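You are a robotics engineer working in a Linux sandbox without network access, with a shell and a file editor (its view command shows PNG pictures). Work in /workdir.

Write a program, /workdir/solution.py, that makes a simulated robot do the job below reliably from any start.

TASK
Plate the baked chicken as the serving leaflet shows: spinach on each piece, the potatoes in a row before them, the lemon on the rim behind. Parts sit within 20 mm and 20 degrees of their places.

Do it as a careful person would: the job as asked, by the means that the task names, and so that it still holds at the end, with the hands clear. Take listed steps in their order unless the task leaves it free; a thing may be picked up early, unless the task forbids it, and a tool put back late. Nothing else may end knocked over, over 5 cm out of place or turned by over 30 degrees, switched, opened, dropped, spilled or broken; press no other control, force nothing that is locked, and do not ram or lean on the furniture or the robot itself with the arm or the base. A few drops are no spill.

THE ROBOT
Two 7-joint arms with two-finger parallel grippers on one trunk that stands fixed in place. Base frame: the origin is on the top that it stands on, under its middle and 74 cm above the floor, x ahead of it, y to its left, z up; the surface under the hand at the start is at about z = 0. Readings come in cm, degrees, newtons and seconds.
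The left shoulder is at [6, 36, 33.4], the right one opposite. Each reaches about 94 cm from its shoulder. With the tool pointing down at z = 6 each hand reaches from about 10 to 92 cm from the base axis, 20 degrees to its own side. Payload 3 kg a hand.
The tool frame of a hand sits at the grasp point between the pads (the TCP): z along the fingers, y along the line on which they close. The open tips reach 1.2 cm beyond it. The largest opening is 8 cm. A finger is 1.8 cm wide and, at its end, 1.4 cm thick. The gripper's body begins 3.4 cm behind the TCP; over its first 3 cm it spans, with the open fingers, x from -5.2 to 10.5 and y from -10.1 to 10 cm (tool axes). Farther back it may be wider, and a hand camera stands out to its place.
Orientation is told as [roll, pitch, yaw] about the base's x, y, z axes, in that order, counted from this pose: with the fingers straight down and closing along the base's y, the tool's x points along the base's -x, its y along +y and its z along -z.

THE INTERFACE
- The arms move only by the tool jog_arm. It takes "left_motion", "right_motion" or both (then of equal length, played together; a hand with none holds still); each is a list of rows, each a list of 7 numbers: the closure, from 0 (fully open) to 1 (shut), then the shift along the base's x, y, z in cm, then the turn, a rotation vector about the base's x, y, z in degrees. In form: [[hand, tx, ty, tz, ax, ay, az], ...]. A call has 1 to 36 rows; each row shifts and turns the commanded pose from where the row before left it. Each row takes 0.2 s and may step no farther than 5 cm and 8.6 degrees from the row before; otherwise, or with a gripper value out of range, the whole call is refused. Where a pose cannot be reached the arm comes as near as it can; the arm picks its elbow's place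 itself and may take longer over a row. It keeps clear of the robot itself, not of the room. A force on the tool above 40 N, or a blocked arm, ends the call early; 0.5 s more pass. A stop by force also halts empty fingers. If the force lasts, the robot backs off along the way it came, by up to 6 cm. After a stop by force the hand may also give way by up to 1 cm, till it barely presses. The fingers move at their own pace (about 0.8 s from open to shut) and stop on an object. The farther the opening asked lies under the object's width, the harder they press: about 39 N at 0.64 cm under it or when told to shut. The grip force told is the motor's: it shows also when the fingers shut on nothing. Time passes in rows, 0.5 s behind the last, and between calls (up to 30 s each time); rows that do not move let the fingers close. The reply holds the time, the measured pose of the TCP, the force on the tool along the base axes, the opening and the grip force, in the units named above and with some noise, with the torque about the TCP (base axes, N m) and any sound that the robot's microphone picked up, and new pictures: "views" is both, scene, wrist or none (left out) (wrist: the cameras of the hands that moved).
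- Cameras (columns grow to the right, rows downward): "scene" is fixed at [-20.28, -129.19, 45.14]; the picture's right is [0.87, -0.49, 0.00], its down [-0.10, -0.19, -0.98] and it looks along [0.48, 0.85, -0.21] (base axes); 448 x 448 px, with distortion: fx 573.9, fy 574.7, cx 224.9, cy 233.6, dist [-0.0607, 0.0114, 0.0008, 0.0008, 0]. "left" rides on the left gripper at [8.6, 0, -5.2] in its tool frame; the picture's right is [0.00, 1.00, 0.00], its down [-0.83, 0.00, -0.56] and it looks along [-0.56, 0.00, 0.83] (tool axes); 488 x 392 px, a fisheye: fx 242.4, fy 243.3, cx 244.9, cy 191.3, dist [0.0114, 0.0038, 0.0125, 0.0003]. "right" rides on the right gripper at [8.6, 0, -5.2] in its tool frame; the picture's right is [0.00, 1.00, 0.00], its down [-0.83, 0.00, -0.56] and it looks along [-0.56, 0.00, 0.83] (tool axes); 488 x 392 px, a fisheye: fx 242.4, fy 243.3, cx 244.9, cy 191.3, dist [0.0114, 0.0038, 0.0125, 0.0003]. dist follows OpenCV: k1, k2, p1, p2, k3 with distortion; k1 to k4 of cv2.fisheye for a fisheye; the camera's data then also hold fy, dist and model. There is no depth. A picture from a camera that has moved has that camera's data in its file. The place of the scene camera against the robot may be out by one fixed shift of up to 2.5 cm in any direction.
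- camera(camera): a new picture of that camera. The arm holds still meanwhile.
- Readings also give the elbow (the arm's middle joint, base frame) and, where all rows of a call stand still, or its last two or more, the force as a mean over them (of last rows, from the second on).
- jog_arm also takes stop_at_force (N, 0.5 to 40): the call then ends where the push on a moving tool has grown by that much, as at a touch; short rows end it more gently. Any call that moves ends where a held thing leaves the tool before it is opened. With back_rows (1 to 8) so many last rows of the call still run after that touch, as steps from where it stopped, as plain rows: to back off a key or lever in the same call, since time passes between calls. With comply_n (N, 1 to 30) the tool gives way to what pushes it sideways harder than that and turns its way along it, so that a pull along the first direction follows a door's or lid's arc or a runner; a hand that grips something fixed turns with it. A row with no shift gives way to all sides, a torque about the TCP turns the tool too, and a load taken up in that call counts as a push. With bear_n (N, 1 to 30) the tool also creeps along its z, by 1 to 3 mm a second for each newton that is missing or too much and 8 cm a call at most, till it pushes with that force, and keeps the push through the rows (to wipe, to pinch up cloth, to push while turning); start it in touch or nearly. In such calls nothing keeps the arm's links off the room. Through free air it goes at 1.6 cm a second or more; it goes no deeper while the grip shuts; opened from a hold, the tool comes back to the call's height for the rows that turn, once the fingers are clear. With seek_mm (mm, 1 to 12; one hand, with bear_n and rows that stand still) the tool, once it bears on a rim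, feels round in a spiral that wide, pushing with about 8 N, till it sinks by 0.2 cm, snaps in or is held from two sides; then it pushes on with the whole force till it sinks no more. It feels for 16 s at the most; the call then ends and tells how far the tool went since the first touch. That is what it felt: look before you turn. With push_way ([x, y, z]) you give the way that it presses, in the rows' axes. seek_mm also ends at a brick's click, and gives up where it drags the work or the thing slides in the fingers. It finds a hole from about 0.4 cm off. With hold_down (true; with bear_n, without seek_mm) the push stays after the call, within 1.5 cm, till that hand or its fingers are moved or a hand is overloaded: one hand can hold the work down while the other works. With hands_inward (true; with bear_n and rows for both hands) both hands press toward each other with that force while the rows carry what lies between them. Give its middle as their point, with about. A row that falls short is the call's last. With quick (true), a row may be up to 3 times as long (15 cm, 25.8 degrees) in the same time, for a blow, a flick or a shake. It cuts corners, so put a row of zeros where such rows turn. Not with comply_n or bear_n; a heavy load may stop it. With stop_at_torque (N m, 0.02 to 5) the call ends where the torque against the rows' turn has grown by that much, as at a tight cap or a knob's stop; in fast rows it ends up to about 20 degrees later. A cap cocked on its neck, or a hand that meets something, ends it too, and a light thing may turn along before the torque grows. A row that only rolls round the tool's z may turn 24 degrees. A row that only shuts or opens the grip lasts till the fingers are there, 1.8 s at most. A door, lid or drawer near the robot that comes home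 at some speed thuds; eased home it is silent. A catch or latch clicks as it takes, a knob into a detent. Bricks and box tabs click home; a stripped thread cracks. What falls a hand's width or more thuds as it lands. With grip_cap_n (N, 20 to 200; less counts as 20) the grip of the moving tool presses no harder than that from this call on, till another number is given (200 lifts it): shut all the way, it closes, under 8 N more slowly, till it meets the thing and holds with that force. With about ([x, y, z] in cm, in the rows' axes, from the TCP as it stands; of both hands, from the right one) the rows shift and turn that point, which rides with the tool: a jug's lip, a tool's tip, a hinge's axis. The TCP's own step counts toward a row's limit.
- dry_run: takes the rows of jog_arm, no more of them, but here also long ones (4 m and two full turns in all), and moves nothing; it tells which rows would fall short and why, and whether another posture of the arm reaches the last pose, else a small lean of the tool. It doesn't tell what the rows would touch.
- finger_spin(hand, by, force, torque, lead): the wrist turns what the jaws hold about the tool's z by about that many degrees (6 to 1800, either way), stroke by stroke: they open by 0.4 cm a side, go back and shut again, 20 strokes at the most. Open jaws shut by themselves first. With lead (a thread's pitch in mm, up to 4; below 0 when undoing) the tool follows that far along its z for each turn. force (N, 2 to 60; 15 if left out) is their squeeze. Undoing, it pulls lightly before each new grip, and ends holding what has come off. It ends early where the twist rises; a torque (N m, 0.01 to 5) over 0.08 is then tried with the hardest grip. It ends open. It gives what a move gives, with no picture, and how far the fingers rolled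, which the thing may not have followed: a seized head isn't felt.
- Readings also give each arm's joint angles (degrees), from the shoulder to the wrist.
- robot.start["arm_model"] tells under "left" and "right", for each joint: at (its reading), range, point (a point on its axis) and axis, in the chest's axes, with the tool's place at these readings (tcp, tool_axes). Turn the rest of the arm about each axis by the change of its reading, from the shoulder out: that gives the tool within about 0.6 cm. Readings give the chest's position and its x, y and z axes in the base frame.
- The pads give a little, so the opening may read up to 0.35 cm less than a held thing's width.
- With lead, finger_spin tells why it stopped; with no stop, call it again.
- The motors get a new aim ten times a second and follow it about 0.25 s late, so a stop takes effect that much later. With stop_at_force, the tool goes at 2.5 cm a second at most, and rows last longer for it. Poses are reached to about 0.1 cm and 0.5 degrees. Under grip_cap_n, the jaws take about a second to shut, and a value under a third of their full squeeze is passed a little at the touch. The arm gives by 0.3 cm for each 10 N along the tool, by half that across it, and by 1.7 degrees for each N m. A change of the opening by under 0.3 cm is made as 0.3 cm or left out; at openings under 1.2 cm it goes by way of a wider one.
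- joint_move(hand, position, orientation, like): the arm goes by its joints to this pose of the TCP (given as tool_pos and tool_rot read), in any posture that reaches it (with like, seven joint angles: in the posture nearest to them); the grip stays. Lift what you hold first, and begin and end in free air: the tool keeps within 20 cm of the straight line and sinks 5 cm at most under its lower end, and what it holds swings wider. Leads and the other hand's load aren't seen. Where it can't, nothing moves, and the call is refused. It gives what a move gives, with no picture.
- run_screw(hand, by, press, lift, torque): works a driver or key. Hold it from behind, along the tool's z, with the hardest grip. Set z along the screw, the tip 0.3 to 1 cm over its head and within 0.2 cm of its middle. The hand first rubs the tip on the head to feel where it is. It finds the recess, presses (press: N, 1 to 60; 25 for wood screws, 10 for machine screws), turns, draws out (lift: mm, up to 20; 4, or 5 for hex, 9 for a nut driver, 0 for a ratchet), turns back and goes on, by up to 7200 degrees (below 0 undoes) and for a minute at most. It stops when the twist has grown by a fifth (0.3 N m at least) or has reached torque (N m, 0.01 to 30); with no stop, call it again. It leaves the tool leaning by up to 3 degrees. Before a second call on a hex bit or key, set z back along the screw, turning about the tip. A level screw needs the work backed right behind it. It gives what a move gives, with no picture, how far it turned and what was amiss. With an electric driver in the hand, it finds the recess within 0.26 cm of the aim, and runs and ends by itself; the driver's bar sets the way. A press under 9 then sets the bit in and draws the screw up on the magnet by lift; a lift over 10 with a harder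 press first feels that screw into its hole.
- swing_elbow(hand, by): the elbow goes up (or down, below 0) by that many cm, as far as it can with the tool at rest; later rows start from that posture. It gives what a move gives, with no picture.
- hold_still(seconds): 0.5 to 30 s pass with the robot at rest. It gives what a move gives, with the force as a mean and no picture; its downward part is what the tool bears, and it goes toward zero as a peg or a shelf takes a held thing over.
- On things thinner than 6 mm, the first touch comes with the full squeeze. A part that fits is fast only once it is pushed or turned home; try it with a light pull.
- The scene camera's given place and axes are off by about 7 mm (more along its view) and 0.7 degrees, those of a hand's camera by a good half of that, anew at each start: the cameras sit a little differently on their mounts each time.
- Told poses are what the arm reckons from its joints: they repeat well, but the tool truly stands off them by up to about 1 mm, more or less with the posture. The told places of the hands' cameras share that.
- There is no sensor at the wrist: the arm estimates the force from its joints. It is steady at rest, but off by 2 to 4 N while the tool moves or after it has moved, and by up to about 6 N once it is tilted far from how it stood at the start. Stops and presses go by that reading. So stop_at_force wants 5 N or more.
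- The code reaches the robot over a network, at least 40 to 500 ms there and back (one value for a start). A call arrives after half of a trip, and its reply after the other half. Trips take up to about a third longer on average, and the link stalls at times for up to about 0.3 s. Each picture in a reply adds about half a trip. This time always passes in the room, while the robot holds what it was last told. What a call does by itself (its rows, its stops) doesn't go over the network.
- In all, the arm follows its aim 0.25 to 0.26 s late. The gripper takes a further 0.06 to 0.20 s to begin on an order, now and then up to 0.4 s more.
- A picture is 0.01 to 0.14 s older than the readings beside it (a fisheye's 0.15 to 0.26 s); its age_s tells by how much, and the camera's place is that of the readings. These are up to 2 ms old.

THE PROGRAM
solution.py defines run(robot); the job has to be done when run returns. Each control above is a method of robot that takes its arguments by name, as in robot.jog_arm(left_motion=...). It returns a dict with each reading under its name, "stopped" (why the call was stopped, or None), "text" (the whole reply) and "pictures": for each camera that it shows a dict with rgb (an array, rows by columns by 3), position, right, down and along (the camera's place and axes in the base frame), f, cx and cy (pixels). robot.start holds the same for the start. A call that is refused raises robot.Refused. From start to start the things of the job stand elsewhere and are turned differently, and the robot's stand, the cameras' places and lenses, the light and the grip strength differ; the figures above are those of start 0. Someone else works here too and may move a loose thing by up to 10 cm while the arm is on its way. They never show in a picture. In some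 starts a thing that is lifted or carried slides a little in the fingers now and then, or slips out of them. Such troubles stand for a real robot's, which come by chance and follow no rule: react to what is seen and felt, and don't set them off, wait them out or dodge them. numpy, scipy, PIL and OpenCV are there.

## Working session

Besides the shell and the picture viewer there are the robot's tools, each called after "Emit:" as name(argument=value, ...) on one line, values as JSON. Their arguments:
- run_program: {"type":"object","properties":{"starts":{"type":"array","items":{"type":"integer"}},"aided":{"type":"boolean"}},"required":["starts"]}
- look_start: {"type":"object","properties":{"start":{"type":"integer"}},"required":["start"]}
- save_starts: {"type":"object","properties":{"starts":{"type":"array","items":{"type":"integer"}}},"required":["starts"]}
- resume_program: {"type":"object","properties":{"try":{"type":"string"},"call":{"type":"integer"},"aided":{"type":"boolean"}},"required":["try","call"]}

Start 0 reads:
time: 0.0
left_tool_pos: [59.27, 21.45, 30.4]
left_tool_rot: [0.0, 0.0, 0.1]
left_contact_force: [0.0, 0.0, 0.0]
left_moment: [0.0, 0.0, 0.0]
left_opening: 8.01
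left_grip_force: 0.0
left_joint angles: [10.8, 2.4, 4.6, 119.9, -0.2, 57.7, 15.5]
left_elbow: [15.19, 33.6, 64.58]
right_tool_pos: [58.82, -29.42, 29.39]
right_tool_rot: [0.0, -0.1, 0.0]
right_contact_force: [0.0, 0.0, 0.0]
right_moment: [0.0, 0.0, 0.0]
right_opening: 8.01
right_grip_force: 0.0
right_joint angles: [4.5, -0.3, 2.6, 124.8, 0.0, 55.4, 7.1]
right_elbow: [13.99, -35.0, 64.99]
chest position: [-0.01, 0.0, 33.4]
chest axes: [[1.0, 0.0004, 0.0], [-0.0004, 1.0, 0.0], [0.0, 0.0, 1.0]]
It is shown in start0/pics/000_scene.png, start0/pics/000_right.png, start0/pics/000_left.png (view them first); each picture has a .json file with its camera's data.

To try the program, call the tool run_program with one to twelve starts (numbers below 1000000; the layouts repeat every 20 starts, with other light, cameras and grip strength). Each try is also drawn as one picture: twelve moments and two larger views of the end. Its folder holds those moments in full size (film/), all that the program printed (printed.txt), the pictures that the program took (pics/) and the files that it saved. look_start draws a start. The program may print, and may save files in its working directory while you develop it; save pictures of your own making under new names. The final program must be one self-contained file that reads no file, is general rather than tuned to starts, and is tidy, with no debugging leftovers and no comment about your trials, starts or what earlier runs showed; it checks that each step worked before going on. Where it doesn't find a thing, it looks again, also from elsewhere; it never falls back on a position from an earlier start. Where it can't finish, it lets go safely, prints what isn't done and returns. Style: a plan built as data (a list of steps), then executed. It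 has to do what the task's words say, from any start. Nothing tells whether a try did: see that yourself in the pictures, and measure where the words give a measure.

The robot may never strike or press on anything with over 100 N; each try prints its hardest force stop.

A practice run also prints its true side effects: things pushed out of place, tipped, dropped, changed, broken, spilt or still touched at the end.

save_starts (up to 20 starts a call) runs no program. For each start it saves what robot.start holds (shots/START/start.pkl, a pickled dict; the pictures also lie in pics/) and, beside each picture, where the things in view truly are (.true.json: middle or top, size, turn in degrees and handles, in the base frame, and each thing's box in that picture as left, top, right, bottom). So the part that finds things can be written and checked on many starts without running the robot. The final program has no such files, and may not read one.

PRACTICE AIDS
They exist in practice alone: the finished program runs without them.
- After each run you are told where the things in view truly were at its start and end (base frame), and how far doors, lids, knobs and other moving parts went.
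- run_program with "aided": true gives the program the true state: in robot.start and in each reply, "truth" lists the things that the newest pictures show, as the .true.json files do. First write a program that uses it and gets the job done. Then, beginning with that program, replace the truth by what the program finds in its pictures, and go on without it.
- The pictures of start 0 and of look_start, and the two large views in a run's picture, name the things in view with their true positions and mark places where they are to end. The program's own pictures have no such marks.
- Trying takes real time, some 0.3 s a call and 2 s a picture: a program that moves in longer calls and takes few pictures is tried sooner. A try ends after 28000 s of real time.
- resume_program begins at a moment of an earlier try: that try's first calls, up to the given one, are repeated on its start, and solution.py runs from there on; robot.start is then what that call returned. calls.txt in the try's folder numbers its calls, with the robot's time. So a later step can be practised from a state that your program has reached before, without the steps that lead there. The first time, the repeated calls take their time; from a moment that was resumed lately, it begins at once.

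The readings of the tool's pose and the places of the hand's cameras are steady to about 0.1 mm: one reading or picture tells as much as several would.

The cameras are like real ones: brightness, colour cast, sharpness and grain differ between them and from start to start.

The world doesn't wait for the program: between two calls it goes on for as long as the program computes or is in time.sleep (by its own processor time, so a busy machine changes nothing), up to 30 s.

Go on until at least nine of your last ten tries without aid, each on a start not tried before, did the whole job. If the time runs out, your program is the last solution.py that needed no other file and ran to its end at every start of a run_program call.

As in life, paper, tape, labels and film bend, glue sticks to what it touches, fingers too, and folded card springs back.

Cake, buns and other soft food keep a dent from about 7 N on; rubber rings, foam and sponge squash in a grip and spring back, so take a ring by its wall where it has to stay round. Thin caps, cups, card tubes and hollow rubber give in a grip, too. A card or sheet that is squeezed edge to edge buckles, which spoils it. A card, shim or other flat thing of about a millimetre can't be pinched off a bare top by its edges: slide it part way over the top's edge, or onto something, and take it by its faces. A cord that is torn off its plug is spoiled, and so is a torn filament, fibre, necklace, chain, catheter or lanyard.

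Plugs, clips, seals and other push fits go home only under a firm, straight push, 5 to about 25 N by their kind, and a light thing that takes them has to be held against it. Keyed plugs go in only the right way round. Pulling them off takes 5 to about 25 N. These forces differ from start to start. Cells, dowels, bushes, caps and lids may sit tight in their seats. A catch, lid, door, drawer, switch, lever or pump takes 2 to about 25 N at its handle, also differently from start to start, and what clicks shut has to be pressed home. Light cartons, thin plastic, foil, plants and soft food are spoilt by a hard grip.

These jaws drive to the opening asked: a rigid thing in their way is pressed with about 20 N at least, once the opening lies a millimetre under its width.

```bash
cd /workdir && ls -laR . | head -50 && cat start0/pics/*.json; nproc; free -g; python3 -c "import cv2, scipy, numpy; print(cv2.__version__, scipy.__version__, numpy.__version__)"; pip list 2>/dev/null
```

```text
.:
total 16
drwxr-xr-x  4 agent agent 4096 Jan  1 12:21 .
drwxr-xr-x 22 root  root  4096 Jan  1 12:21 ..
drwxr-xr-x  2 agent agent 4096 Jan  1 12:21 pics
drwxr-xr-x  3 agent agent 4096 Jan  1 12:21 start0

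./pics:
total 8
drwxr-xr-x 2 agent agent 4096 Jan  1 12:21 .
drwxr-xr-x 4 agent agent 4096 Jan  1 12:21 ..

./start0:
total 12
drwxr-xr-x 3 agent agent 4096 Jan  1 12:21 .
drwxr-xr-x 4 agent agent 4096 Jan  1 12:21 ..
drwxr-xr-x 2 agent agent 4096 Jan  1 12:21 pics

./start0/pics:
total 864
drwxr-xr-x 2 agent agent   4096 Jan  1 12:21 .
drwxr-xr-x 3 agent agent   4096 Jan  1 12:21 ..
-rw-r--r-- 1 agent agent    265 Jan  1  1970 000_left.json
-rw-r--r-- 1 agent agent 289828 Jan  1  1970 000_left.png
-rw-r--r-- 1 agent agent    268 Jan  1  1970 000_right.json
-rw-r--r-- 1 agent agent 279576 Jan  1  1970 000_right.png
-rw-r--r-- 1 agent agent    274 Jan  1  1970 000_scene.json
-rw-r--r-- 1 agent agent 287634 Jan  1  1970 000_scene.png
{"position": [50.59, 21.41, 35.58], "right": [-0.0019, 1.0, 0.0006], "down": [0.8278, 0.0012, 0.561], "along": [0.561, 0.0017, -0.8278], "f": 242.4, "cx": 244.9, "cy": 191.3, "fy": 243.3, "dist": [0.0114, 0.0038, 0.0125, 0.0003], "model": "fisheye", "age_s": 0.215}{"position": [50.17, -29.37, 34.48], "right": [-0.0014, 1.0, 0.0005], "down": [0.8273, 0.0008, 0.5617], "along": [0.5617, 0.0012, -0.8273], "f": 242.4, "cx": 244.9, "cy": 191.3, "fy": 243.3, "dist": [0.0114, 0.0038, 0.0125, 0.0003], "model": "fisheye", "age_s": 0.253}{"position": [-20.28, -129.19, 45.14], "right": [0.8703, -0.4926, 0.0], "down": [-0.105, -0.1855, -0.977], "along": [0.4812, 0.8503, -0.2132], "f": 573.9, "cx": 224.9, "cy": 233.6, "fy": 574.7, "dist": [-0.0607, 0.0114, 0.0008, 0.0008, 0], "model": "radial", "age_s": 0.035}2
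               total        used        free      shared  buff/cache   available
Mem:               3           0           3           0           0           3
Swap:              0           0           0
4.12.0 1.16.1 2.3.5
```

View /workdir/start0/pics/000_scene.png

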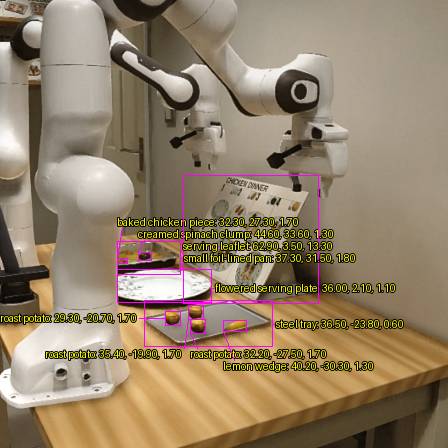

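View /workdir/start0/pics/000_right.png

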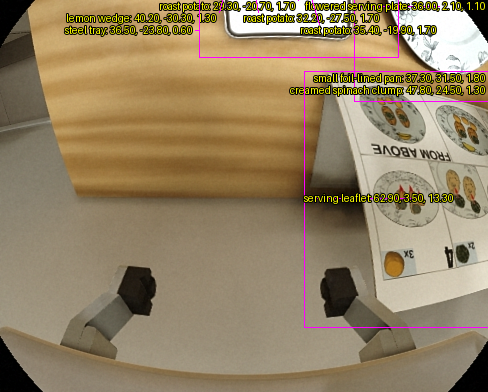

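View /workdir/start0/pics/000_left.png

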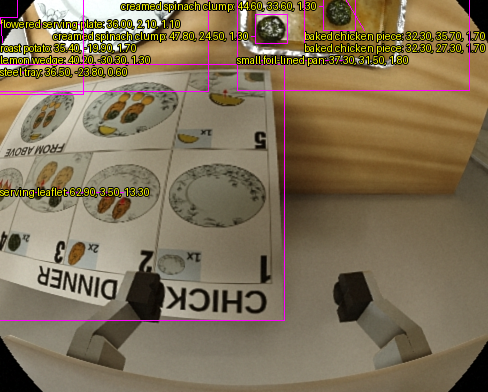

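Emit:
save_starts(starts=[0,1,2,3,4,5,6,7,8,9,10,11,12,13,14,15,16,17,18,19])

```text
shots/0: start.pkl, pics/000_scene.true.json, pics/000_right.true.json, pics/000_left.true.json
shots/1: start.pkl, pics/000_scene.true.json, pics/000_right.true.json, pics/000_left.true.json
shots/2: start.pkl, pics/000_scene.true.json, pics/000_right.true.json, pics/000_left.true.json
shots/3: start.pkl, pics/000_scene.true.json, pics/000_right.true.json, pics/000_left.true.json
shots/4: start.pkl, pics/000_scene.true.json, pics/000_right.true.json, pics/000_left.true.json
shots/5: start.pkl, pics/000_scene.true.json, pics/000_right.true.json, pics/000_left.true.json
shots/6: start.pkl, pics/000_scene.true.json, pics/000_right.true.json, pics/000_left.true.json
shots/7: start.pkl, pics/000_scene.true.json, pics/000_right.true.json, pics/000_left.true.json
shots/8: start.pkl, pics/000_scene.true.json, pics/000_right.true.json, pics/000_left.true.json
shots/9: start.pkl, pics/000_scene.true.json, pics/000_right.true.json, pics/000_left.true.json
shots/10: start.pkl, pics/000_scene.true.json, pics/000_right.true.json, pics/000_left.true.json
shots/11: start.pkl, pics/000_scene.true.json, pics/000_right.true.json, pics/000_left.true.json
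shots/12: start.pkl, pics/000_scene.true.json, pics/000_right.true.json, pics/000_left.true.json
shots/13: start.pkl, pics/000_scene.true.json, pics/000_right.true.json, pics/000_left.true.json
shots/14: start.pkl, pics/000_scene.true.json, pics/000_right.true.json, pics/000_left.true.json
shots/15: start.pkl, pics/000_scene.true.json, pics/000_right.true.json, pics/000_left.true.json
shots/16: start.pkl, pics/000_scene.true.json, pics/000_right.true.json, pics/000_left.true.json
shots/17: start.pkl, pics/000_scene.true.json, pics/000_right.true.json, pics/000_left.true.json
shots/18: start.pkl, pics/000_scene.true.json, pics/000_right.true.json, pics/000_left.true.json
shots/19: start.pkl, pics/000_scene.true.json, pics/000_right.true.json, pics/000_left.true.json
```

Emit:
look_start(start=1)

```text
time: 0.0
left_tool_pos: [66.09, 14.84, 29.98]
left_tool_rot: [0.0, 0.0, 0.0]
left_contact_force: [0.0, 0.0, 0.0]
left_moment: [0.0, 0.0, 0.0]
left_opening: 7.99
left_grip_force: 0.1
left_joint angles: [13.5, 17.0, 6.5, 100.8, -2.1, 62.3, 20.8]
left_elbow: [22.4, 31.09, 61.21]
right_tool_pos: [48.1, -30.08, 34.77]
right_tool_rot: [0.0, 0.0, 0.0]
right_contact_force: [0.0, 0.0, 0.0]
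right_moment: [0.0, 0.0, 0.0]
right_opening: 7.99
right_grip_force: 0.1
right_joint angles: [3.1, -22.0, 4.5, 139.3, 1.9, 62.7, 6.4]
right_elbow: [1.69, -35.62, 65.79]
chest position: [0.02, -0.02, 33.4]
chest axes: [[1.0, 0.0, 0.0], [0.0, 1.0, 0.0], [0.0, 0.0, 1.0]]
pictures: runs/002_start1/pics/000_scene.png, runs/002_start1/pics/000_right.png, runs/002_start1/pics/000_left.png
```

```bash
cd /workdir && ls shots/0 shots/0/pics runs/* runs/*/pics; cat shots/0/pics/000_scene.true.json; echo; python3 -c "
import pickle
d=pickle.load(open('shots/0/start.pkl','rb'))
for k,v in d.items():
    if k=='pictures':
        for c,p in v.items(): print(c,{a:(b if a!='rgb' else b.shape) for a,b in p.items()})
    else: print(k,':',v)
"
```

```text
runs/002_start1:
pics

runs/002_start1/pics:
000_left.json
000_left.png
000_right.json
000_right.png
000_scene.json
000_scene.png

shots/0:
pics
start.pkl

shots/0/pics:
000_left.json
000_left.png
000_left.true.json
000_right.json
000_right.png
000_right.true.json
000_scene.json
000_scene.png
000_scene.true.json
{"time_s": 0.0, "things": [{"name": "flowered serving plate", "centre": [36.0, 2.1, 1.1], "size": [26.8, 26.8, 2.3], "yaw": -95.0, "tilt": 0, "foot_top_z": [0.0, 2.3], "box": [117, 269, 211, 302]}, {"name": "baked chicken piece", "centre": [32.3, 35.7, 1.7], "size": [8.8, 4.6, 2.6], "yaw": -7.0, "tilt": 0, "foot_top_z": [0.4, 3.0]}, {"name": "creamed spinach clump", "centre": [44.6, 33.6, 1.3], "size": [3.6, 3.6, 1.7], "yaw": 95.0, "tilt": 0, "foot_top_z": [0.4, 2.1], "box": [138, 252, 151, 260]}, {"name": "baked chicken piece", "centre": [32.3, 27.3, 1.7], "size": [8.8, 4.6, 2.6], "yaw": 7.0, "tilt": 0, "foot_top_z": [0.4, 3.0], "box": [117, 258, 127, 263]}, {"name": "creamed spinach clump", "centre": [47.8, 24.5, 1.3], "size":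 [3.6, 3.6, 1.7], "yaw": -159.0, "tilt": 0, "foot_top_z": [0.4, 2.1]}, {"name": "roast potato", "centre": [29.3, -20.7, 1.7], "size": [3.2, 3.2, 2.5], "yaw": -87.0, "tilt": 0, "foot_top_z": [0.4, 2.9], "box": [165, 311, 180, 325]}, {"name": "roast potato", "centre": [32.2, -27.5, 1.7], "size": [3.2, 3.2, 2.5], "yaw": -47.0, "tilt": 0, "foot_top_z": [0.4, 2.9], "box": [190, 319, 205, 333]}, {"name": "roast potato", "centre": [35.4, -19.9, 1.7], "size": [3.2, 3.2, 2.5], "yaw": -41.0, "tilt": 0, "foot_top_z": [0.4, 2.9], "box": [188, 305, 203, 319]}, {"name": "lemon wedge", "centre": [40.2, -30.3, 1.3], "size": [6.0, 2.4, 1.9], "yaw": -169.0, "tilt": 0, "foot_top_z": [0.4, 2.3], "box": [223, 320, 246, 331]}, {"name": "serving leaflet", "centre": [62.9, 3.5, 13.3], "size": [42.0, 19.3, 26.5], "yaw": -91.0, "tilt": 0, "foot_top_z": [0.0, 26.5], "box": [183, 175, 318, 303]}, {"name": "steel tray", "centre": [36.5, -23.8, 0.6], "size": [17.0, 24.0, 1.1], "yaw": -87.0, "tilt": 0, "foot_top_z": [0.0, 1.1], "box": [144, 300, 272, 346]}, {"name": "small foil-lined pan", "centre": [37.3, 31.5, 1.8], "size": [22.0, 28.0, 3.5], "yaw": -90.0, "tilt": 0, "foot_top_z": [0.0, 3.5], "box": [117, 241, 180, 274]}]}
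stopped : None
text : time: 0.0
left_tool_pos: [59.27, 21.45, 30.4]
left_tool_rot: [0.0, 0.0, 0.1]
left_contact_force: [0.0, 0.0, 0.0]
left_moment: [0.0, 0.0, 0.0]
left_opening: 8.01
left_grip_force: 0.0
left_joint angles: [10.8, 2.4, 4.6, 119.9, -0.2, 57.7, 15.5]
left_elbow: [15.19, 33.6, 64.58]
right_tool_pos: [58.82, -29.42, 29.39]
right_tool_rot: [0.0, -0.1, 0.0]
right_contact_force: [0.0, 0.0, 0.0]
right_moment: [0.0, 0.0, 0.0]
right_opening: 8.01
right_grip_force: 0.0
right_joint angles: [4.5, -0.3, 2.6, 124.8, 0.0, 55.4, 7.1]
right_elbow: [13.99, -35.0, 64.99]
chest position: [-0.01, 0.0, 33.4]
chest axes: [[1.0, 0.0004, 0.0], [-0.0004, 1.0, 0.0], [0.0, 0.0, 1.0]]
time : 0.0
left_tool_pos : [59.27, 21.45, 30.4]
left_tool_rot : [0.0, 0.0, 0.1]
left_contact_force : [0.0, 0.0, 0.0]
left_moment : [0.0, 0.0, 0.0]
left_opening : 8.01
left_grip_force : 0.0
left_joint angles : [10.8, 2.4, 4.6, 119.9, -0.2, 57.7, 15.5]
left_elbow : [15.19, 33.6, 64.58]
right_tool_pos : [58.82, -29.42, 29.39]
right_tool_rot : [0.0, -0.1, 0.0]
right_contact_force : [0.0, 0.0, 0.0]
right_moment : [0.0, 0.0, 0.0]
right_opening : 8.01
right_grip_force : 0.0
right_joint angles : [4.5, -0.3, 2.6, 124.8, 0.0, 55.4, 7.1]
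right_elbow : [13.99, -35.0, 64.99]
chest position : [-0.01, 0.0, 33.4]
chest axes : [[1.0, 0.0004, 0.0], [-0.0004, 1.0, 0.0], [0.0, 0.0, 1.0]]
scene {'position': array([ -20.28, -129.19,   45.14]), 'right': array([ 0.8703, -0.4926,  0.    ]), 'down': array([-0.105 , -0.1855, -0.977 ]), 'along': array([ 0.4812,  0.8503, -0.2132]), 'f': 573.9, 'cx': 224.9, 'cy': 233.6, 'fy': 574.7, 'dist': array([-0.0607,  0.0114,  0.0008,  0.0008,  0.    ]), 'model': 'radial', 'age_s': 0.035, 'rgb': (448, 448, 3)}
right {'position': array([ 50.17, -29.37,  34.48]), 'right': array([-1.4e-03,  1.0e+00,  5.0e-04]), 'down': array([8.273e-01, 8.000e-04, 5.617e-01]), 'along': array([ 0.5617,  0.0012, -0.8273]), 'f': 242.4, 'cx': 244.9, 'cy': 191.3, 'fy': 243.3, 'dist': array([0.0114, 0.0038, 0.0125, 0.0003]), 'model': 'fisheye', 'age_s': 0.253, 'rgb': (392, 488, 3)}
left {'position': array([50.59, 21.41, 35.58]), 'right': array([-1.9e-03,  1.0e+00,  6.0e-04]), 'down': array([0.8278, 0.0012, 0.561 ]), 'along': array([ 0.561 ,  0.0017, -0.8278]), 'f': 242.4, 'cx': 244.9, 'cy': 191.3, 'fy': 243.3, 'dist': array([0.0114, 0.0038, 0.0125, 0.0003]), 'model': 'fisheye', 'age_s': 0.215, 'rgb': (392, 488, 3)}
arm_model : {'left': {'at': [10.79, 2.38, 4.56, 119.92, -0.22, 57.69, 15.49], 'range': [[-164.0, 164.0], [-99.0, 99.0], [-164.0, 164.0], [6.0, 174.0], [-164.0, 164.0], [-33.0, 179.0], [-209.0, 119.0]], 'point': [[6.0, 36.0, 0.0], [6.0, 36.0, 0.0], [7.29, 35.75, 31.58], [15.24, 33.57, 31.23], [50.78, 23.77, 17.69], [50.78, 23.77, 17.69], [59.26, 21.43, 6.99]], 'axis': [[0.0, 0.0, -1.0], [0.1872, 0.9823, 0.0], [-0.0409, 0.0078, -0.9991], [0.2646, 0.9644, -0.0033], [-0.8147, 0.2253, 0.5344], [0.2666, 0.9638, 0.0], [-0.0002, 0.0001, 1.0]], 'slides': [False, False, False, False, False, False, False], 'tcp':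 [59.27, 21.43, -3.01], 'tool_axes': [[-1.0, -0.0006, -0.0002], [-0.0006, 1.0, -0.0001], [0.0002, -0.0001, -1.0]]}, 'right': {'at': [4.47, -0.31, 2.6, 124.84, 0.0, 55.4, 7.07], 'range': [[-164.0, 164.0], [-99.0, 99.0], [-164.0, 164.0], [6.0, 174.0], [-164.0, 164.0], [-33.0, 179.0], [-209.0, 119.0]], 'point': [[6.0, -36.0, 0.0], [6.0, -36.0, 0.0], [5.83, -36.01, 31.6], [14.02, -35.0, 31.65], [50.05, -30.53, 16.67], [50.05, -30.53, 16.67], [58.8, -29.45, 5.98]], 'axis': [[0.0, 0.0, 1.0], [-0.078, 0.997, 0.0], [-0.0053, -0.0004, 1.0], [-0.1232, 0.9924, -0.0002], [0.8175, 0.1013, -0.5669], [-0.1232, 0.9924, -0.0002], [0.001, -0.0001, -1.0]], 'slides': [False, False, False, False, False, False, False], 'tcp': [58.81, -29.45, -4.02], 'tool_axes': [[-1.0, -0.0001, -0.001], [-0.0001, 1.0, -0.0001], [0.001, -0.0001, -1.0]]}}
```

View /workdir/runs/002_start1/pics/000_scene.png

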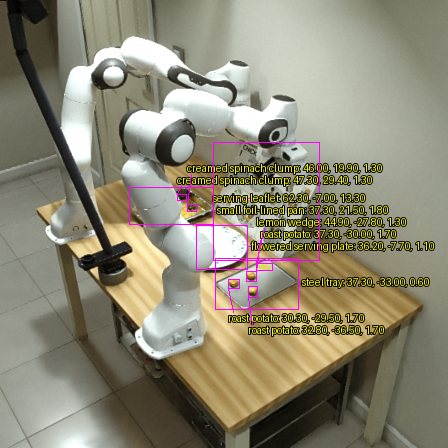

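```bash
cd /workdir && python3 -c "
import pickle,json
for s in range(20):
    d=pickle.load(open(f'shots/{s}/start.pkl','rb'))
    th={}
    for c in ['scene','left','right']:
        for t in json.load(open(f'shots/{s}/pics/000_{c}.true.json'))['things']:
            th[(t['name'],tuple(t['centre']))]=t
    print('==',s,'L',d['left_tool_pos'],d['left_tool_rot'],'R',d['right_tool_pos'],d['right_tool_rot'],'scene',d['pictures']['scene']['position'], d['chest position'])
    for k in sorted(th):
        t=th[k]; print('   ',t['name'],t['centre'],t['size'],t['yaw'],t['tilt'],{a:b for a,b in t.items() if a not in ('name','centre','size','yaw','tilt','box','foot_top_z')})
"
```

```text
== 0 L [59.27, 21.45, 30.4] [0.0, 0.0, 0.1] R [58.82, -29.42, 29.39] [0.0, -0.1, 0.0] scene [ -20.28 -129.19   45.14] [-0.01, 0.0, 33.4]
    baked chicken piece [32.3, 27.3, 1.7] [8.8, 4.6, 2.6] 7.0 0 {}
    baked chicken piece [32.3, 35.7, 1.7] [8.8, 4.6, 2.6] -7.0 0 {}
    creamed spinach clump [44.6, 33.6, 1.3] [3.6, 3.6, 1.7] 95.0 0 {}
    creamed spinach clump [47.8, 24.5, 1.3] [3.6, 3.6, 1.7] -159.0 0 {}
    flowered serving plate [36.0, 2.1, 1.1] [26.8, 26.8, 2.3] -95.0 0 {}
    lemon wedge [40.2, -30.3, 1.3] [6.0, 2.4, 1.9] -169.0 0 {}
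    roast potato [29.3, -20.7, 1.7] [3.2, 3.2, 2.5] -87.0 0 {}
    roast potato [32.2, -27.5, 1.7] [3.2, 3.2, 2.5] -47.0 0 {}
    roast potato [35.4, -19.9, 1.7] [3.2, 3.2, 2.5] -41.0 0 {}
    serving leaflet [62.9, 3.5, 13.3] [42.0, 19.3, 26.5] -91.0 0 {}
    small foil-lined pan [37.3, 31.5, 1.8] [22.0, 28.0, 3.5] -90.0 0 {}
    steel tray [36.5, -23.8, 0.6] [17.0, 24.0, 1.1] -87.0 0 {}
== 1 L [66.09, 14.84, 29.98] [0.0, 0.0, 0.0] R [48.1, -30.08, 34.77] [0.0, 0.0, 0.0] scene [ -59.78 -149.35  125.42] [0.02, -0.02, 33.4]
    baked chicken piece [32.3, 25.7, 1.7] [8.8, 4.6, 2.6] -7.0 0 {}
    baked chicken piece [32.9, 15.0, 1.7] [8.8, 4.6, 2.6] 178.0 0 {}
    creamed spinach clump [46.0, 19.9, 1.3] [3.6, 3.6, 1.7] -62.0 0 {}
    creamed spinach clump [47.3, 29.4, 1.3] [3.6, 3.6, 1.7] -31.0 0 {}
    flowered serving plate [36.2, -7.7, 1.1] [26.8, 26.8, 2.3] -83.0 0 {}
    lemon wedge [44.9, -27.8, 1.3] [6.0, 2.4, 1.9] -49.0 0 {}
    roast potato [30.3, -29.5, 1.7] [3.2, 3.2, 2.5] -90.0 0 {}
    roast potato [32.8, -36.5, 1.7] [3.2, 3.2, 2.5] -50.0 0 {}
    roast potato [37.3, -30.0, 1.7] [3.2, 3.2, 2.5] -10.0 0 {}
    serving leaflet [62.3, -7.0, 13.3] [42.0, 19.3, 26.5] -90.0 0 {}
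    small foil-lined pan [37.3, 21.5, 1.8] [22.0, 28.0, 3.5] -90.0 0 {}
    steel tray [37.3, -33.0, 0.6] [17.0, 24.0, 1.1] -90.0 0 {}
== 2 L [56.32, 36.58, 25.97] [0.0, 0.0, 0.0] R [52.64, -13.01, 28.99] [0.0, -0.1, 0.0] scene [-177.58  -49.04  147.27] [0.0, -0.0, 33.4]
    baked chicken piece [27.3, 27.3, 1.7] [8.8, 4.6, 2.6] 7.0 0 {}
    baked chicken piece [27.3, 35.7, 1.7] [8.8, 4.6, 2.6] -7.0 0 {}
    creamed spinach clump [36.6, 39.3, 1.3] [3.6, 3.6, 1.7] -50.0 0 {}
    creamed spinach clump [40.0, 24.3, 1.3] [3.6, 3.6, 1.7] 106.0 0 {}
    flowered serving plate [30.5, 1.8, 1.1] [26.8, 26.8, 2.3] -89.0 0 {}
    lemon wedge [40.7, -20.1, 1.3] [6.0, 2.4, 1.9] 112.0 0 {}
    roast potato [24.3, -21.7, 1.7] [3.2, 3.2, 2.5] -84.0 0 {}
    roast potato [26.3, -30.1, 1.7] [3.2, 3.2, 2.5] -144.0 0 {}
    roast potato [31.0, -20.6, 1.7] [3.2, 3.2, 2.5] 169.0 0 {}
    serving leaflet [57.3, 3.0, 13.3] [42.0, 19.3, 26.5] -90.0 0 {}
    small foil-lined pan [32.3, 31.5, 1.8] [22.0, 28.0, 3.5] -90.0 0 {}
    steel tray [31.7, -24.4, 0.6] [17.0, 24.0, 1.1] -84.0 0 {}
== 3 L [60.65, 9.49, 27.92] [0.0, -0.1, 0.0] R [49.44, -29.29, 29.97] [0.0, 0.0, 0.0] scene [ -28.36 -110.3   115.98] [0.0, 0.02, 33.39]
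    baked chicken piece [27.3, 17.3, 1.7] [8.8, 4.6, 2.6] 7.0 0 {}
    creamed spinach clump [36.8, 25.3, 1.3] [3.6, 3.6, 1.7] -113.0 0 {}
    creamed spinach clump [41.3, 15.1, 1.3] [3.6, 3.6, 1.7] -102.0 0 {}
    flowered serving plate [28.0, -6.6, 1.1] [26.8, 26.8, 2.3] -85.0 0 {}
    lemon wedge [38.2, -29.5, 1.3] [6.0, 2.4, 1.9] -54.0 0 {}
    roast potato [23.5, -34.6, 1.7] [3.2, 3.2, 2.5] -72.0 0 {}
    roast potato [28.1, -40.5, 1.7] [3.2, 3.2, 2.5] -32.0 0 {}
    roast potato [28.6, -33.4, 1.7] [3.2, 3.2, 2.5] 99.0 0 {}
    serving leaflet [57.9, -7.6, 13.3] [42.0, 19.3, 26.5] -91.0 0 {}
    small foil-lined pan [32.3, 21.5, 1.8] [22.0, 28.0, 3.5] -90.0 0 {}
    steel tray [31.3, -35.7, 0.6] [17.0, 24.0, 1.1] -72.0 0 {}
== 4 L [56.54, 19.71, 28.78] [0.0, 0.0, 0.1] R [63.49, -27.27, 34.2] [-0.1, 0.1, -0.1] scene [-8.57 -0.47 86.07] [0.01, 0.01, 33.41]
    baked chicken piece [27.0, 22.1, 1.7] [8.8, 4.6, 2.6] 7.0 0 {}
    baked chicken piece [27.0, 30.5, 1.7] [8.8, 4.6, 2.6] -7.0 0 {}
    creamed spinach clump [42.1, 19.8, 1.3] [3.6, 3.6, 1.7] 7.0 0 {}
    creamed spinach clump [42.1, 30.8, 1.3] [3.6, 3.6, 1.7] -41.0 0 {}
    flowered serving plate [31.5, -2.3, 1.1] [26.8, 26.8, 2.3] -91.0 0 {}
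    lemon wedge [37.3, -23.1, 1.3] [6.0, 2.4, 1.9] 9.0 0 {}
    roast potato [22.7, -28.6, 1.7] [3.2, 3.2, 2.5] -79.0 0 {}
    roast potato [28.3, -34.9, 1.7] [3.2, 3.2, 2.5] -28.0 0 {}
    roast potato [30.1, -27.2, 1.7] [3.2, 3.2, 2.5] 12.0 0 {}
    serving leaflet [57.8, -3.0, 13.3] [42.0, 19.3, 26.5] -90.0 0 {}
    small foil-lined pan [32.0, 26.3, 1.8] [22.0, 28.0, 3.5] -90.0 0 {}
== 5 L [60.43, 22.66, 25.7] [0.0, 0.0, 0.0] R [53.71, -27.74, 31.95] [0.0, 0.0, 0.0] scene [ -32.69 -171.02   61.37] [0.01, -0.0, 33.41]
    creamed spinach clump [35.4, 33.9, 1.3] [3.6, 3.6, 1.7] 0.0 0 {}
    creamed spinach clump [40.8, 22.8, 1.3] [3.6, 3.6, 1.7] -106.0 0 {}
    flowered serving plate [28.2, -2.4, 1.1] [26.8, 26.8, 2.3] -92.0 0 {}
    lemon wedge [41.0, -33.7, 1.3] [6.0, 2.4, 1.9] 94.0 0 {}
    roast potato [24.8, -26.4, 1.7] [3.2, 3.2, 2.5] -86.0 0 {}
    roast potato [27.7, -33.2, 1.7] [3.2, 3.2, 2.5] -46.0 0 {}
    roast potato [31.8, -26.4, 1.7] [3.2, 3.2, 2.5] -6.0 0 {}
    serving leaflet [58.2, -2.2, 13.3] [42.0, 19.3, 26.5] -90.0 0 {}
    small foil-lined pan [32.3, 26.5, 1.8] [22.0, 28.0, 3.5] -90.0 0 {}
    steel tray [32.0, -29.4, 0.6] [17.0, 24.0, 1.1] -86.0 0 {}
== 6 L [54.18, 14.02, 27.6] [0.3, 0.1, 0.1] R [46.33, -28.12, 34.71] [-0.1, -0.1, 0.2] scene [-8.55  0.34 86.09] [-0.0, -0.01, 33.4]
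    baked chicken piece [27.3, 22.3, 1.7] [8.8, 4.6, 2.6] 7.0 0 {}
    baked chicken piece [27.3, 30.7, 1.7] [8.8, 4.6, 2.6] -7.0 0 {}
    creamed spinach clump [38.3, 19.7, 1.3] [3.6, 3.6, 1.7] -41.0 0 {}
    creamed spinach clump [38.4, 27.7, 1.3] [3.6, 3.6, 1.7] -139.0 0 {}
    flowered serving plate [30.4, -1.9, 1.1] [26.8, 26.8, 2.3] -94.0 0 {}
    lemon wedge [40.9, -31.5, 1.3] [6.0, 2.4, 1.9] 39.0 0 {}
    roast potato [26.5, -23.2, 1.7] [3.2, 3.2, 2.5] -177.0 0 {}
    roast potato [28.1, -31.3, 1.7] [3.2, 3.2, 2.5] -48.0 0 {}
    roast potato [33.3, -22.8, 1.7] [3.2, 3.2, 2.5] 118.0 0 {}
    serving leaflet [58.3, -3.4, 13.3] [42.0, 19.3, 26.5] -90.0 0 {}
    small foil-lined pan [32.3, 26.5, 1.8] [22.0, 28.0, 3.5] -90.0 0 {}
    steel tray [32.5, -27.7, 0.6] [17.0, 24.0, 1.1] -88.0 0 {}
== 7 L [67.02, 18.41, 28.21] [0.0, 0.0, 0.1] R [56.49, -39.77, 26.4] [0.0, 0.0, 0.0] scene [ -13.22 -136.     58.61] [-0.01, -0.0, 33.41]
    baked chicken piece [32.3, 17.3, 1.7] [8.8, 4.6, 2.6] 7.0 0 {}
    baked chicken piece [32.4, 24.8, 1.7] [8.8, 4.6, 2.6] -7.0 0 {}
    creamed spinach clump [44.8, 14.5, 1.3] [3.6, 3.6, 1.7] 145.0 0 {}
    creamed spinach clump [47.3, 26.9, 1.3] [3.6, 3.6, 1.7] 30.0 0 {}
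    flowered serving plate [32.8, -7.3, 1.1] [26.8, 26.8, 2.3] -81.0 0 {}
    lemon wedge [45.0, -36.2, 1.3] [6.0, 2.4, 1.9] -54.0 0 {}
    roast potato [29.3, -31.6, 1.7] [3.2, 3.2, 2.5] -90.0 0 {}
    roast potato [31.9, -38.6, 1.7] [3.2, 3.2, 2.5] -50.0 0 {}
    roast potato [36.3, -32.1, 1.7] [3.2, 3.2, 2.5] -10.0 0 {}
    serving leaflet [63.2, -5.4, 13.3] [42.0, 19.3, 26.5] -89.0 0 {}
    small foil-lined pan [37.3, 21.5, 1.8] [22.0, 28.0, 3.5] -90.0 0 {}
    steel tray [36.3, -35.1, 0.6] [17.0, 24.0, 1.1] -90.0 0 {}
== 8 L [62.32, 26.13, 33.96] [0.0, 0.1, 0.0] R [49.03, -26.2, 30.03] [0.0, 0.0, 0.0] scene [-180.08  -48.58  144.13] [-0.01, -0.0, 33.4]
    baked chicken piece [32.3, 22.3, 1.7] [8.8, 4.6, 2.6] 7.0 0 {}
    baked chicken piece [32.3, 30.7, 1.7] [8.8, 4.6, 2.6] -7.0 0 {}
    creamed spinach clump [43.5, 30.5, 1.3] [3.6, 3.6, 1.7] -90.0 0 {}
    creamed spinach clump [47.9, 19.6, 1.3] [3.6, 3.6, 1.7] 112.0 0 {}
    flowered serving plate [34.2, -0.6, 1.1] [26.8, 26.8, 2.3] -91.0 0 {}
    lemon wedge [41.3, -30.2, 1.3] [6.0, 2.4, 1.9] 98.0 0 {}
    roast potato [30.5, -24.2, 1.7] [3.2, 3.2, 2.5] -90.0 0 {}
    roast potato [31.2, -31.4, 1.7] [3.2, 3.2, 2.5] 133.0 0 {}
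    roast potato [36.3, -26.0, 1.7] [3.2, 3.2, 2.5] 12.0 0 {}
    serving leaflet [63.1, -0.3, 13.3] [42.0, 19.3, 26.5] -89.0 0 {}
    small foil-lined pan [37.3, 26.5, 1.8] [22.0, 28.0, 3.5] -90.0 0 {}
    steel tray [37.5, -27.7, 0.6] [17.0, 24.0, 1.1] -90.0 0 {}
== 9 L [55.23, 9.13, 27.96] [0.0, 0.0, 0.0] R [50.22, -26.47, 25.92] [0.0, 0.0, -0.1] scene [-8.63 -0.73 86.05] [-0.01, -0.01, 33.39]
    baked chicken piece [27.3, 17.3, 1.7] [8.8, 4.6, 2.6] 7.0 0 {}
    baked chicken piece [27.3, 25.7, 1.7] [8.8, 4.6, 2.6] -7.0 0 {}
    creamed spinach clump [35.8, 28.2, 1.3] [3.6, 3.6, 1.7] 146.0 0 {}
    creamed spinach clump [37.9, 16.2, 1.3] [3.6, 3.6, 1.7] 97.0 0 {}
    flowered serving plate [30.8, -8.5, 1.1] [26.8, 26.8, 2.3] -88.0 0 {}
    lemon wedge [40.3, -27.8, 1.3] [6.0, 2.4, 1.9] -80.0 0 {}
    roast potato [24.7, -29.2, 1.7] [3.2, 3.2, 2.5] -91.0 0 {}
    roast potato [27.1, -36.2, 1.7] [3.2, 3.2, 2.5] -51.0 0 {}
    roast potato [30.4, -27.9, 1.7] [3.2, 3.2, 2.5] -31.0 0 {}
    serving leaflet [57.8, -6.9, 13.3] [42.0, 19.3, 26.5] -90.0 0 {}
    small foil-lined pan [32.3, 21.5, 1.8] [22.0, 28.0, 3.5] -90.0 0 {}
    steel tray [31.6, -32.8, 0.6] [17.0, 24.0, 1.1] -91.0 0 {}
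== 10 L [51.16, 22.68, 24.63] [0.0, 0.1, 0.1] R [56.97, -17.52, 33.42] [0.0, -0.1, 0.0] scene [-158.32  -75.44  129.51] [-0.01, 0.01, 33.4]
    baked chicken piece [26.8, 33.9, 1.7] [8.8, 4.6, 2.6] 179.0 0 {}
    baked chicken piece [27.3, 27.3, 1.7] [8.8, 4.6, 2.6] 7.0 0 {}
    creamed spinach clump [36.2, 26.5, 1.3] [3.6, 3.6, 1.7] 87.0 0 {}
    creamed spinach clump [39.2, 31.7, 1.3] [3.6, 3.6, 1.7] -102.0 0 {}
    flowered serving plate [28.6, 4.0, 1.1] [26.8, 26.8, 2.3] -88.0 0 {}
    lemon wedge [40.7, -23.0, 1.3] [6.0, 2.4, 1.9] -124.0 0 {}
    roast potato [24.8, -21.8, 1.7] [3.2, 3.2, 2.5] -87.0 0 {}
    roast potato [26.1, -27.0, 1.7] [3.2, 3.2, 2.5] -170.0 0 {}
    roast potato [31.8, -21.9, 1.7] [3.2, 3.2, 2.5] -7.0 0 {}
    serving leaflet [57.3, 3.0, 13.3] [42.0, 19.3, 26.5] -90.0 0 {}
    small foil-lined pan [32.3, 31.5, 1.8] [22.0, 28.0, 3.5] -90.0 0 {}
    steel tray [32.0, -24.9, 0.6] [17.0, 24.0, 1.1] -87.0 0 {}
== 11 L [57.41, 13.56, 32.23] [0.0, 0.0, 0.0] R [45.34, -32.79, 30.8] [0.0, 0.0, 0.1] scene [-8.31 -0.86 86.3 ] [0.0, 0.01, 33.4]
    baked chicken piece [32.3, 17.3, 1.7] [8.8, 4.6, 2.6] 7.0 0 {}
    baked chicken piece [32.3, 25.7, 1.7] [8.8, 4.6, 2.6] -7.0 0 {}
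    creamed spinach clump [41.0, 13.7, 1.3] [3.6, 3.6, 1.7] -110.0 0 {}
    creamed spinach clump [43.0, 27.4, 1.3] [3.6, 3.6, 1.7] 38.0 0 {}
    flowered serving plate [35.7, -8.6, 1.1] [26.8, 26.8, 2.3] -90.0 0 {}
    lemon wedge [43.2, -31.3, 1.3] [6.0, 2.4, 1.9] 164.0 0 {}
    roast potato [28.0, -29.0, 1.7] [3.2, 3.2, 2.5] 103.0 0 {}
    roast potato [31.9, -36.5, 1.7] [3.2, 3.2, 2.5] -50.0 0 {}
    roast potato [36.3, -28.5, 1.7] [3.2, 3.2, 2.5] -104.0 0 {}
    serving leaflet [63.1, -8.3, 13.3] [42.0, 19.3, 26.5] -91.0 0 {}
    small foil-lined pan [37.3, 21.5, 1.8] [22.0, 28.0, 3.5] -90.0 0 {}
    steel tray [36.4, -33.0, 0.6] [17.0, 24.0, 1.1] -90.0 0 {}
== 12 L [49.42, 39.06, 28.24] [0.0, -0.1, 0.1] R [67.25, -16.54, 27.79] [0.0, 0.0, -0.1] scene [-213.02  -83.83  134.29] [-0.0, -0.01, 33.39]
    baked chicken piece [32.3, 32.3, 1.7] [8.8, 4.6, 2.6] 7.0 0 {}
    baked chicken piece [32.3, 40.7, 1.7] [8.8, 4.6, 2.6] -7.0 0 {}
    creamed spinach clump [43.7, 29.2, 1.3] [3.6, 3.6, 1.7] 27.0 0 {}
    creamed spinach clump [45.9, 48.6, 0.9] [3.6, 3.6, 1.7] 69.0 0 {}
    flowered serving plate [34.4, 6.3, 1.1] [26.8, 26.8, 2.3] -90.0 0 {}
    lemon wedge [44.7, -24.0, 1.3] [6.0, 2.4, 1.9] 127.0 0 {}
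    roast potato [30.7, -14.1, 1.7] [3.2, 3.2, 2.5] -95.0 0 {}
    roast potato [32.6, -21.3, 1.7] [3.2, 3.2, 2.5] -55.0 0 {}
    roast potato [39.0, -13.5, 1.7] [3.2, 3.2, 2.5] 167.0 0 {}
    serving leaflet [63.2, 5.5, 13.3] [42.0, 19.3, 26.5] -90.0 0 {}
    small foil-lined pan [37.3, 36.5, 1.8] [22.0, 28.0, 3.5] -90.0 0 {}
    steel tray [37.4, -18.1, 0.6] [17.0, 24.0, 1.1] -95.0 0 {}
== 13 L [50.91, 41.34, 26.7] [0.0, 0.0, 0.0] R [55.78, -16.65, 31.65] [0.0, 0.0, 0.0] scene [-157.61  -71.92  123.4 ] [0.01, 0.02, 33.39]
    baked chicken piece [32.3, 32.3, 1.7] [8.8, 4.6, 2.6] 7.0 0 {}
    baked chicken piece [32.3, 40.7, 1.7] [8.8, 4.6, 2.6] -7.0 0 {}
    creamed spinach clump [43.9, 30.1, 1.3] [3.6, 3.6, 1.7] 56.0 0 {}
    creamed spinach clump [48.2, 39.6, 1.3] [3.6, 3.6, 1.7] -126.0 0 {}
    flowered serving plate [34.8, 7.0, 1.1] [26.8, 26.8, 2.3] -84.0 0 {}
    lemon wedge [45.5, -13.6, 1.3] [6.0, 2.4, 1.9] 63.0 0 {}
    roast potato [30.3, -14.5, 1.7] [3.2, 3.2, 2.5] -90.0 0 {}
    roast potato [32.8, -21.5, 1.7] [3.2, 3.2, 2.5] -50.0 0 {}
    roast potato [37.3, -15.0, 1.7] [3.2, 3.2, 2.5] -10.0 0 {}
    serving leaflet [63.1, 6.7, 13.3] [42.0, 19.3, 26.5] -90.0 0 {}
    small foil-lined pan [37.3, 36.5, 1.8] [22.0, 28.0, 3.5] -90.0 0 {}
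    steel tray [37.3, -18.0, 0.6] [17.0, 24.0, 1.1] -90.0 0 {}
== 14 L [61.72, 10.21, 32.49] [0.0, 0.1, 0.0] R [59.18, -37.36, 28.06] [0.0, 0.0, 0.1] scene [ -17.16 -129.08   68.79] [0.0, -0.01, 33.4]
    baked chicken piece [27.3, 17.3, 1.7] [8.8, 4.6, 2.6] 7.0 0 {}
    baked chicken piece [27.3, 25.7, 1.7] [8.8, 4.6, 2.6] -7.0 0 {}
    creamed spinach clump [41.4, 23.7, 1.3] [3.6, 3.6, 1.7] 59.0 0 {}
    creamed spinach clump [43.2, 17.0, 1.3] [3.6, 3.6, 1.7] -14.0 0 {}
    flowered serving plate [29.4, -5.9, 1.1] [26.8, 26.8, 2.3] -94.0 0 {}
    lemon wedge [38.7, -33.1, 1.3] [6.0, 2.4, 1.9] -144.0 0 {}
    roast potato [25.3, -29.5, 1.7] [3.2, 3.2, 2.5] -90.0 0 {}
    roast potato [27.0, -35.1, 1.7] [3.2, 3.2, 2.5] -6.0 0 {}
    roast potato [32.3, -30.0, 1.7] [3.2, 3.2, 2.5] -10.0 0 {}
    serving leaflet [57.3, -7.0, 13.3] [42.0, 19.3, 26.5] -90.0 0 {}
    small foil-lined pan [32.3, 21.5, 1.8] [22.0, 28.0, 3.5] -90.0 0 {}
    steel tray [32.3, -33.0, 0.6] [17.0, 24.0, 1.1] -90.0 0 {}
== 15 L [54.43, 13.29, 27.1] [0.0, -0.1, 0.0] R [51.68, -23.94, 25.71] [0.0, 0.0, 0.0] scene [ -15.83 -110.63   97.86] [0.0, -0.0, 33.39]
    baked chicken piece [27.3, 22.3, 1.7] [8.8, 4.6, 2.6] 7.0 0 {}
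    baked chicken piece [27.3, 30.7, 1.7] [8.8, 4.6, 2.6] -7.0 0 {}
    creamed spinach clump [38.4, 18.9, 1.3] [3.6, 3.6, 1.7] -109.0 0 {}
    creamed spinach clump [39.5, 33.4, 1.3] [3.6, 3.6, 1.7] 63.0 0 {}
    flowered serving plate [30.5, -3.0, 1.1] [26.8, 26.8, 2.3] -83.0 0 {}
    lemon wedge [39.0, -26.5, 1.3] [6.0, 2.4, 1.9] 97.0 0 {}
    roast potato [23.2, -29.2, 1.7] [3.2, 3.2, 2.5] -79.0 0 {}
    roast potato [28.1, -37.2, 1.7] [3.2, 3.2, 2.5] -76.0 0 {}
    roast potato [30.2, -28.4, 1.7] [3.2, 3.2, 2.5] 1.0 0 {}
    serving leaflet [57.6, -1.7, 13.3] [42.0, 19.3, 26.5] -90.0 0 {}
    small foil-lined pan [32.3, 26.5, 1.8] [22.0, 28.0, 3.5] -90.0 0 {}
    steel tray [30.7, -31.3, 0.6] [17.0, 24.0, 1.1] -79.0 0 {}
== 16 L [61.24, 11.63, 33.19] [0.0, 0.0, 0.0] R [44.97, -33.29, 30.63] [0.1, 0.1, 0.0] scene [ -14.05 -131.86   62.36] [0.01, 0.0, 33.41]
    baked chicken piece [32.3, 17.3, 1.7] [8.8, 4.6, 2.6] 7.0 0 {}
    baked chicken piece [32.3, 25.7, 1.7] [8.8, 4.6, 2.6] -7.0 0 {}
    creamed spinach clump [40.4, 27.3, 1.3] [3.6, 3.6, 1.7] 87.0 0 {}
    creamed spinach clump [44.9, 18.1, 1.3] [3.6, 3.6, 1.7] -87.0 0 {}
    flowered serving plate [35.1, -8.4, 1.1] [26.8, 26.8, 2.3] -89.0 0 {}
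    lemon wedge [46.3, -35.7, 1.3] [6.0, 2.4, 1.9] -57.0 0 {}
    roast potato [30.0, -31.8, 1.7] [3.2, 3.2, 2.5] -87.0 0 {}
    roast potato [32.8, -38.7, 1.7] [3.2, 3.2, 2.5] -47.0 0 {}
    roast potato [37.0, -32.0, 1.7] [3.2, 3.2, 2.5] -7.0 0 {}
    serving leaflet [62.3, -7.0, 13.3] [42.0, 19.3, 26.5] -90.0 0 {}
    small foil-lined pan [37.3, 21.5, 1.8] [22.0, 28.0, 3.5] -90.0 0 {}
    steel tray [37.1, -35.0, 0.6] [17.0, 24.0, 1.1] -87.0 0 {}
== 17 L [55.44, 19.94, 33.23] [0.0, -0.1, 0.0] R [57.3, -25.92, 30.02] [0.0, 0.0, 0.1] scene [-8.18  0.51 86.38] [-0.0, -0.0, 33.41]
    baked chicken piece [27.3, 22.3, 1.7] [8.8, 4.6, 2.6] 7.0 0 {}
    baked chicken piece [27.3, 30.7, 1.7] [8.8, 4.6, 2.6] -7.0 0 {}
    creamed spinach clump [35.9, 28.4, 1.3] [3.6, 3.6, 1.7] 156.0 0 {}
    creamed spinach clump [38.5, 22.5, 1.3] [3.6, 3.6, 1.7] -20.0 0 {}
    flowered serving plate [28.0, -1.2, 1.1] [26.8, 26.8, 2.3] -98.0 0 {}
    lemon wedge [39.3, -28.1, 1.3] [6.0, 2.4, 1.9] -147.0 0 {}
    roast potato [25.6, -26.6, 1.7] [3.2, 3.2, 2.5] -93.0 0 {}
    roast potato [27.7, -33.7, 1.7] [3.2, 3.2, 2.5] -53.0 0 {}
    roast potato [32.6, -27.5, 1.7] [3.2, 3.2, 2.5] -13.0 0 {}
    serving leaflet [57.3, -2.0, 13.3] [42.0, 19.3, 26.5] -90.0 0 {}
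    small foil-lined pan [32.3, 26.5, 1.8] [22.0, 28.0, 3.5] -90.0 0 {}
    steel tray [32.4, -30.5, 0.6] [17.0, 24.0, 1.1] -93.0 0 {}
== 18 L [58.22, 28.17, 24.79] [0.0, 0.0, 0.0] R [64.03, -21.08, 30.34] [0.0, 0.0, 0.0] scene [  -9.45 -118.66   72.86] [0.01, -0.01, 33.39]
    baked chicken piece [32.3, 27.3, 1.7] [8.8, 4.6, 2.6] 7.0 0 {}
    baked chicken piece [32.3, 35.7, 1.7] [8.8, 4.6, 2.6] -7.0 0 {}
    creamed spinach clump [41.2, 32.9, 1.3] [3.6, 3.6, 1.7] 1.0 0 {}
    creamed spinach clump [42.0, 24.0, 1.3] [3.6, 3.6, 1.7] 113.0 0 {}
    flowered serving plate [36.5, 2.6, 1.1] [26.8, 26.8, 2.3] -86.0 0 {}
    lemon wedge [43.6, -23.3, 1.3] [6.0, 2.4, 1.9] -138.0 0 {}
    roast potato [28.9, -22.8, 1.7] [3.2, 3.2, 2.5] -86.0 0 {}
    roast potato [31.9, -29.7, 1.7] [3.2, 3.2, 2.5] -46.0 0 {}
    roast potato [35.9, -22.9, 1.7] [3.2, 3.2, 2.5] -6.0 0 {}
    serving leaflet [63.4, 3.2, 13.3] [42.0, 19.3, 26.5] -90.0 0 {}
    small foil-lined pan [37.3, 31.5, 1.8] [22.0, 28.0, 3.5] -90.0 0 {}
    steel tray [36.1, -25.8, 0.6] [17.0, 24.0, 1.1] -86.0 0 {}
== 19 L [61.99, 12.63, 25.12] [0.0, 0.0, 0.0] R [55.91, -38.72, 33.13] [0.0, 0.0, 0.0] scene [ -69.3  -180.73   46.17] [-0.01, -0.0, 33.4]
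    baked chicken piece [30.2, 28.9, 1.7] [8.8, 4.6, 2.6] 174.0 0 {}
    creamed spinach clump [45.6, 27.3, 1.3] [3.6, 3.6, 1.7] -81.0 0 {}
    creamed spinach clump [47.7, 14.0, 1.3] [3.6, 3.6, 1.7] 149.0 0 {}
    flowered serving plate [35.5, -6.8, 1.1] [26.8, 26.8, 2.3] -99.0 0 {}
    lemon wedge [44.8, -28.0, 1.3] [6.0, 2.4, 1.9] 45.0 0 {}
    roast potato [31.1, -27.7, 1.7] [3.2, 3.2, 2.5] -96.0 0 {}
    roast potato [32.8, -36.5, 1.7] [3.2, 3.2, 2.5] -50.0 0 {}
    roast potato [37.3, -30.0, 1.7] [3.2, 3.2, 2.5] -10.0 0 {}
    serving leaflet [62.3, -7.0, 13.3] [42.0, 19.3, 26.5] -90.0 0 {}
    small foil-lined pan [37.3, 21.5, 1.8] [22.0, 28.0, 3.5] -90.0 0 {}
    steel tray [37.3, -33.0, 0.6] [17.0, 24.0, 1.1] -90.0 0 {}
```

```bash
cd /workdir && mkdir -p dev && python3 -c "
import pickle,cv2,numpy as np
for c in ['scene','left','right']:
    ims=[]
    for s in range(20):
        d=pickle.load(open(f'shots/{s}/start.pkl','rb'))
        im=d['pictures'][c]['rgb'][:,:,::-1].copy()
        cv2.putText(im,str(s),(5,25),0,0.9,(0,0,255),2)
        ims.append(im)
    print([i.shape for i in ims])
    m=np.vstack([np.hstack(ims[i*5:i*5+5]) for i in range(4)])
    cv2.imwrite(f'dev/m_{c}.png',m)
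"
```

```text
[(448, 448, 3), (448, 448, 3), (448, 448, 3), (448, 448, 3), (448, 448, 3), (448, 448, 3), (448, 448, 3), (448, 448, 3), (448, 448, 3), (448, 448, 3), (448, 448, 3), (448, 448, 3), (448, 448, 3), (448, 448, 3), (448, 448, 3), (448, 448, 3), (448, 448, 3), (448, 448, 3), (448, 448, 3), (448, 448, 3)]
[(392, 488, 3), (392, 488, 3), (392, 488, 3), (392, 488, 3), (392, 488, 3), (392, 488, 3), (392, 488, 3), (392, 488, 3), (392, 488, 3), (392, 488, 3), (392, 488, 3), (392, 488, 3), (392, 488, 3), (392, 488, 3), (392, 488, 3), (392, 488, 3), (392, 488, 3), (392, 488, 3), (392, 488, 3), (392, 488, 3)]
[(392, 488, 3), (392, 488, 3), (392, 488, 3), (392, 488, 3), (392, 488, 3), (392, 488, 3), (392, 488, 3), (392, 488, 3), (392, 488, 3), (392, 488, 3), (392, 488, 3), (392, 488, 3), (392, 488, 3), (392, 488, 3), (392, 488, 3), (392, 488, 3), (392, 488, 3), (392, 488, 3), (392, 488, 3), (392, 488, 3)]
```

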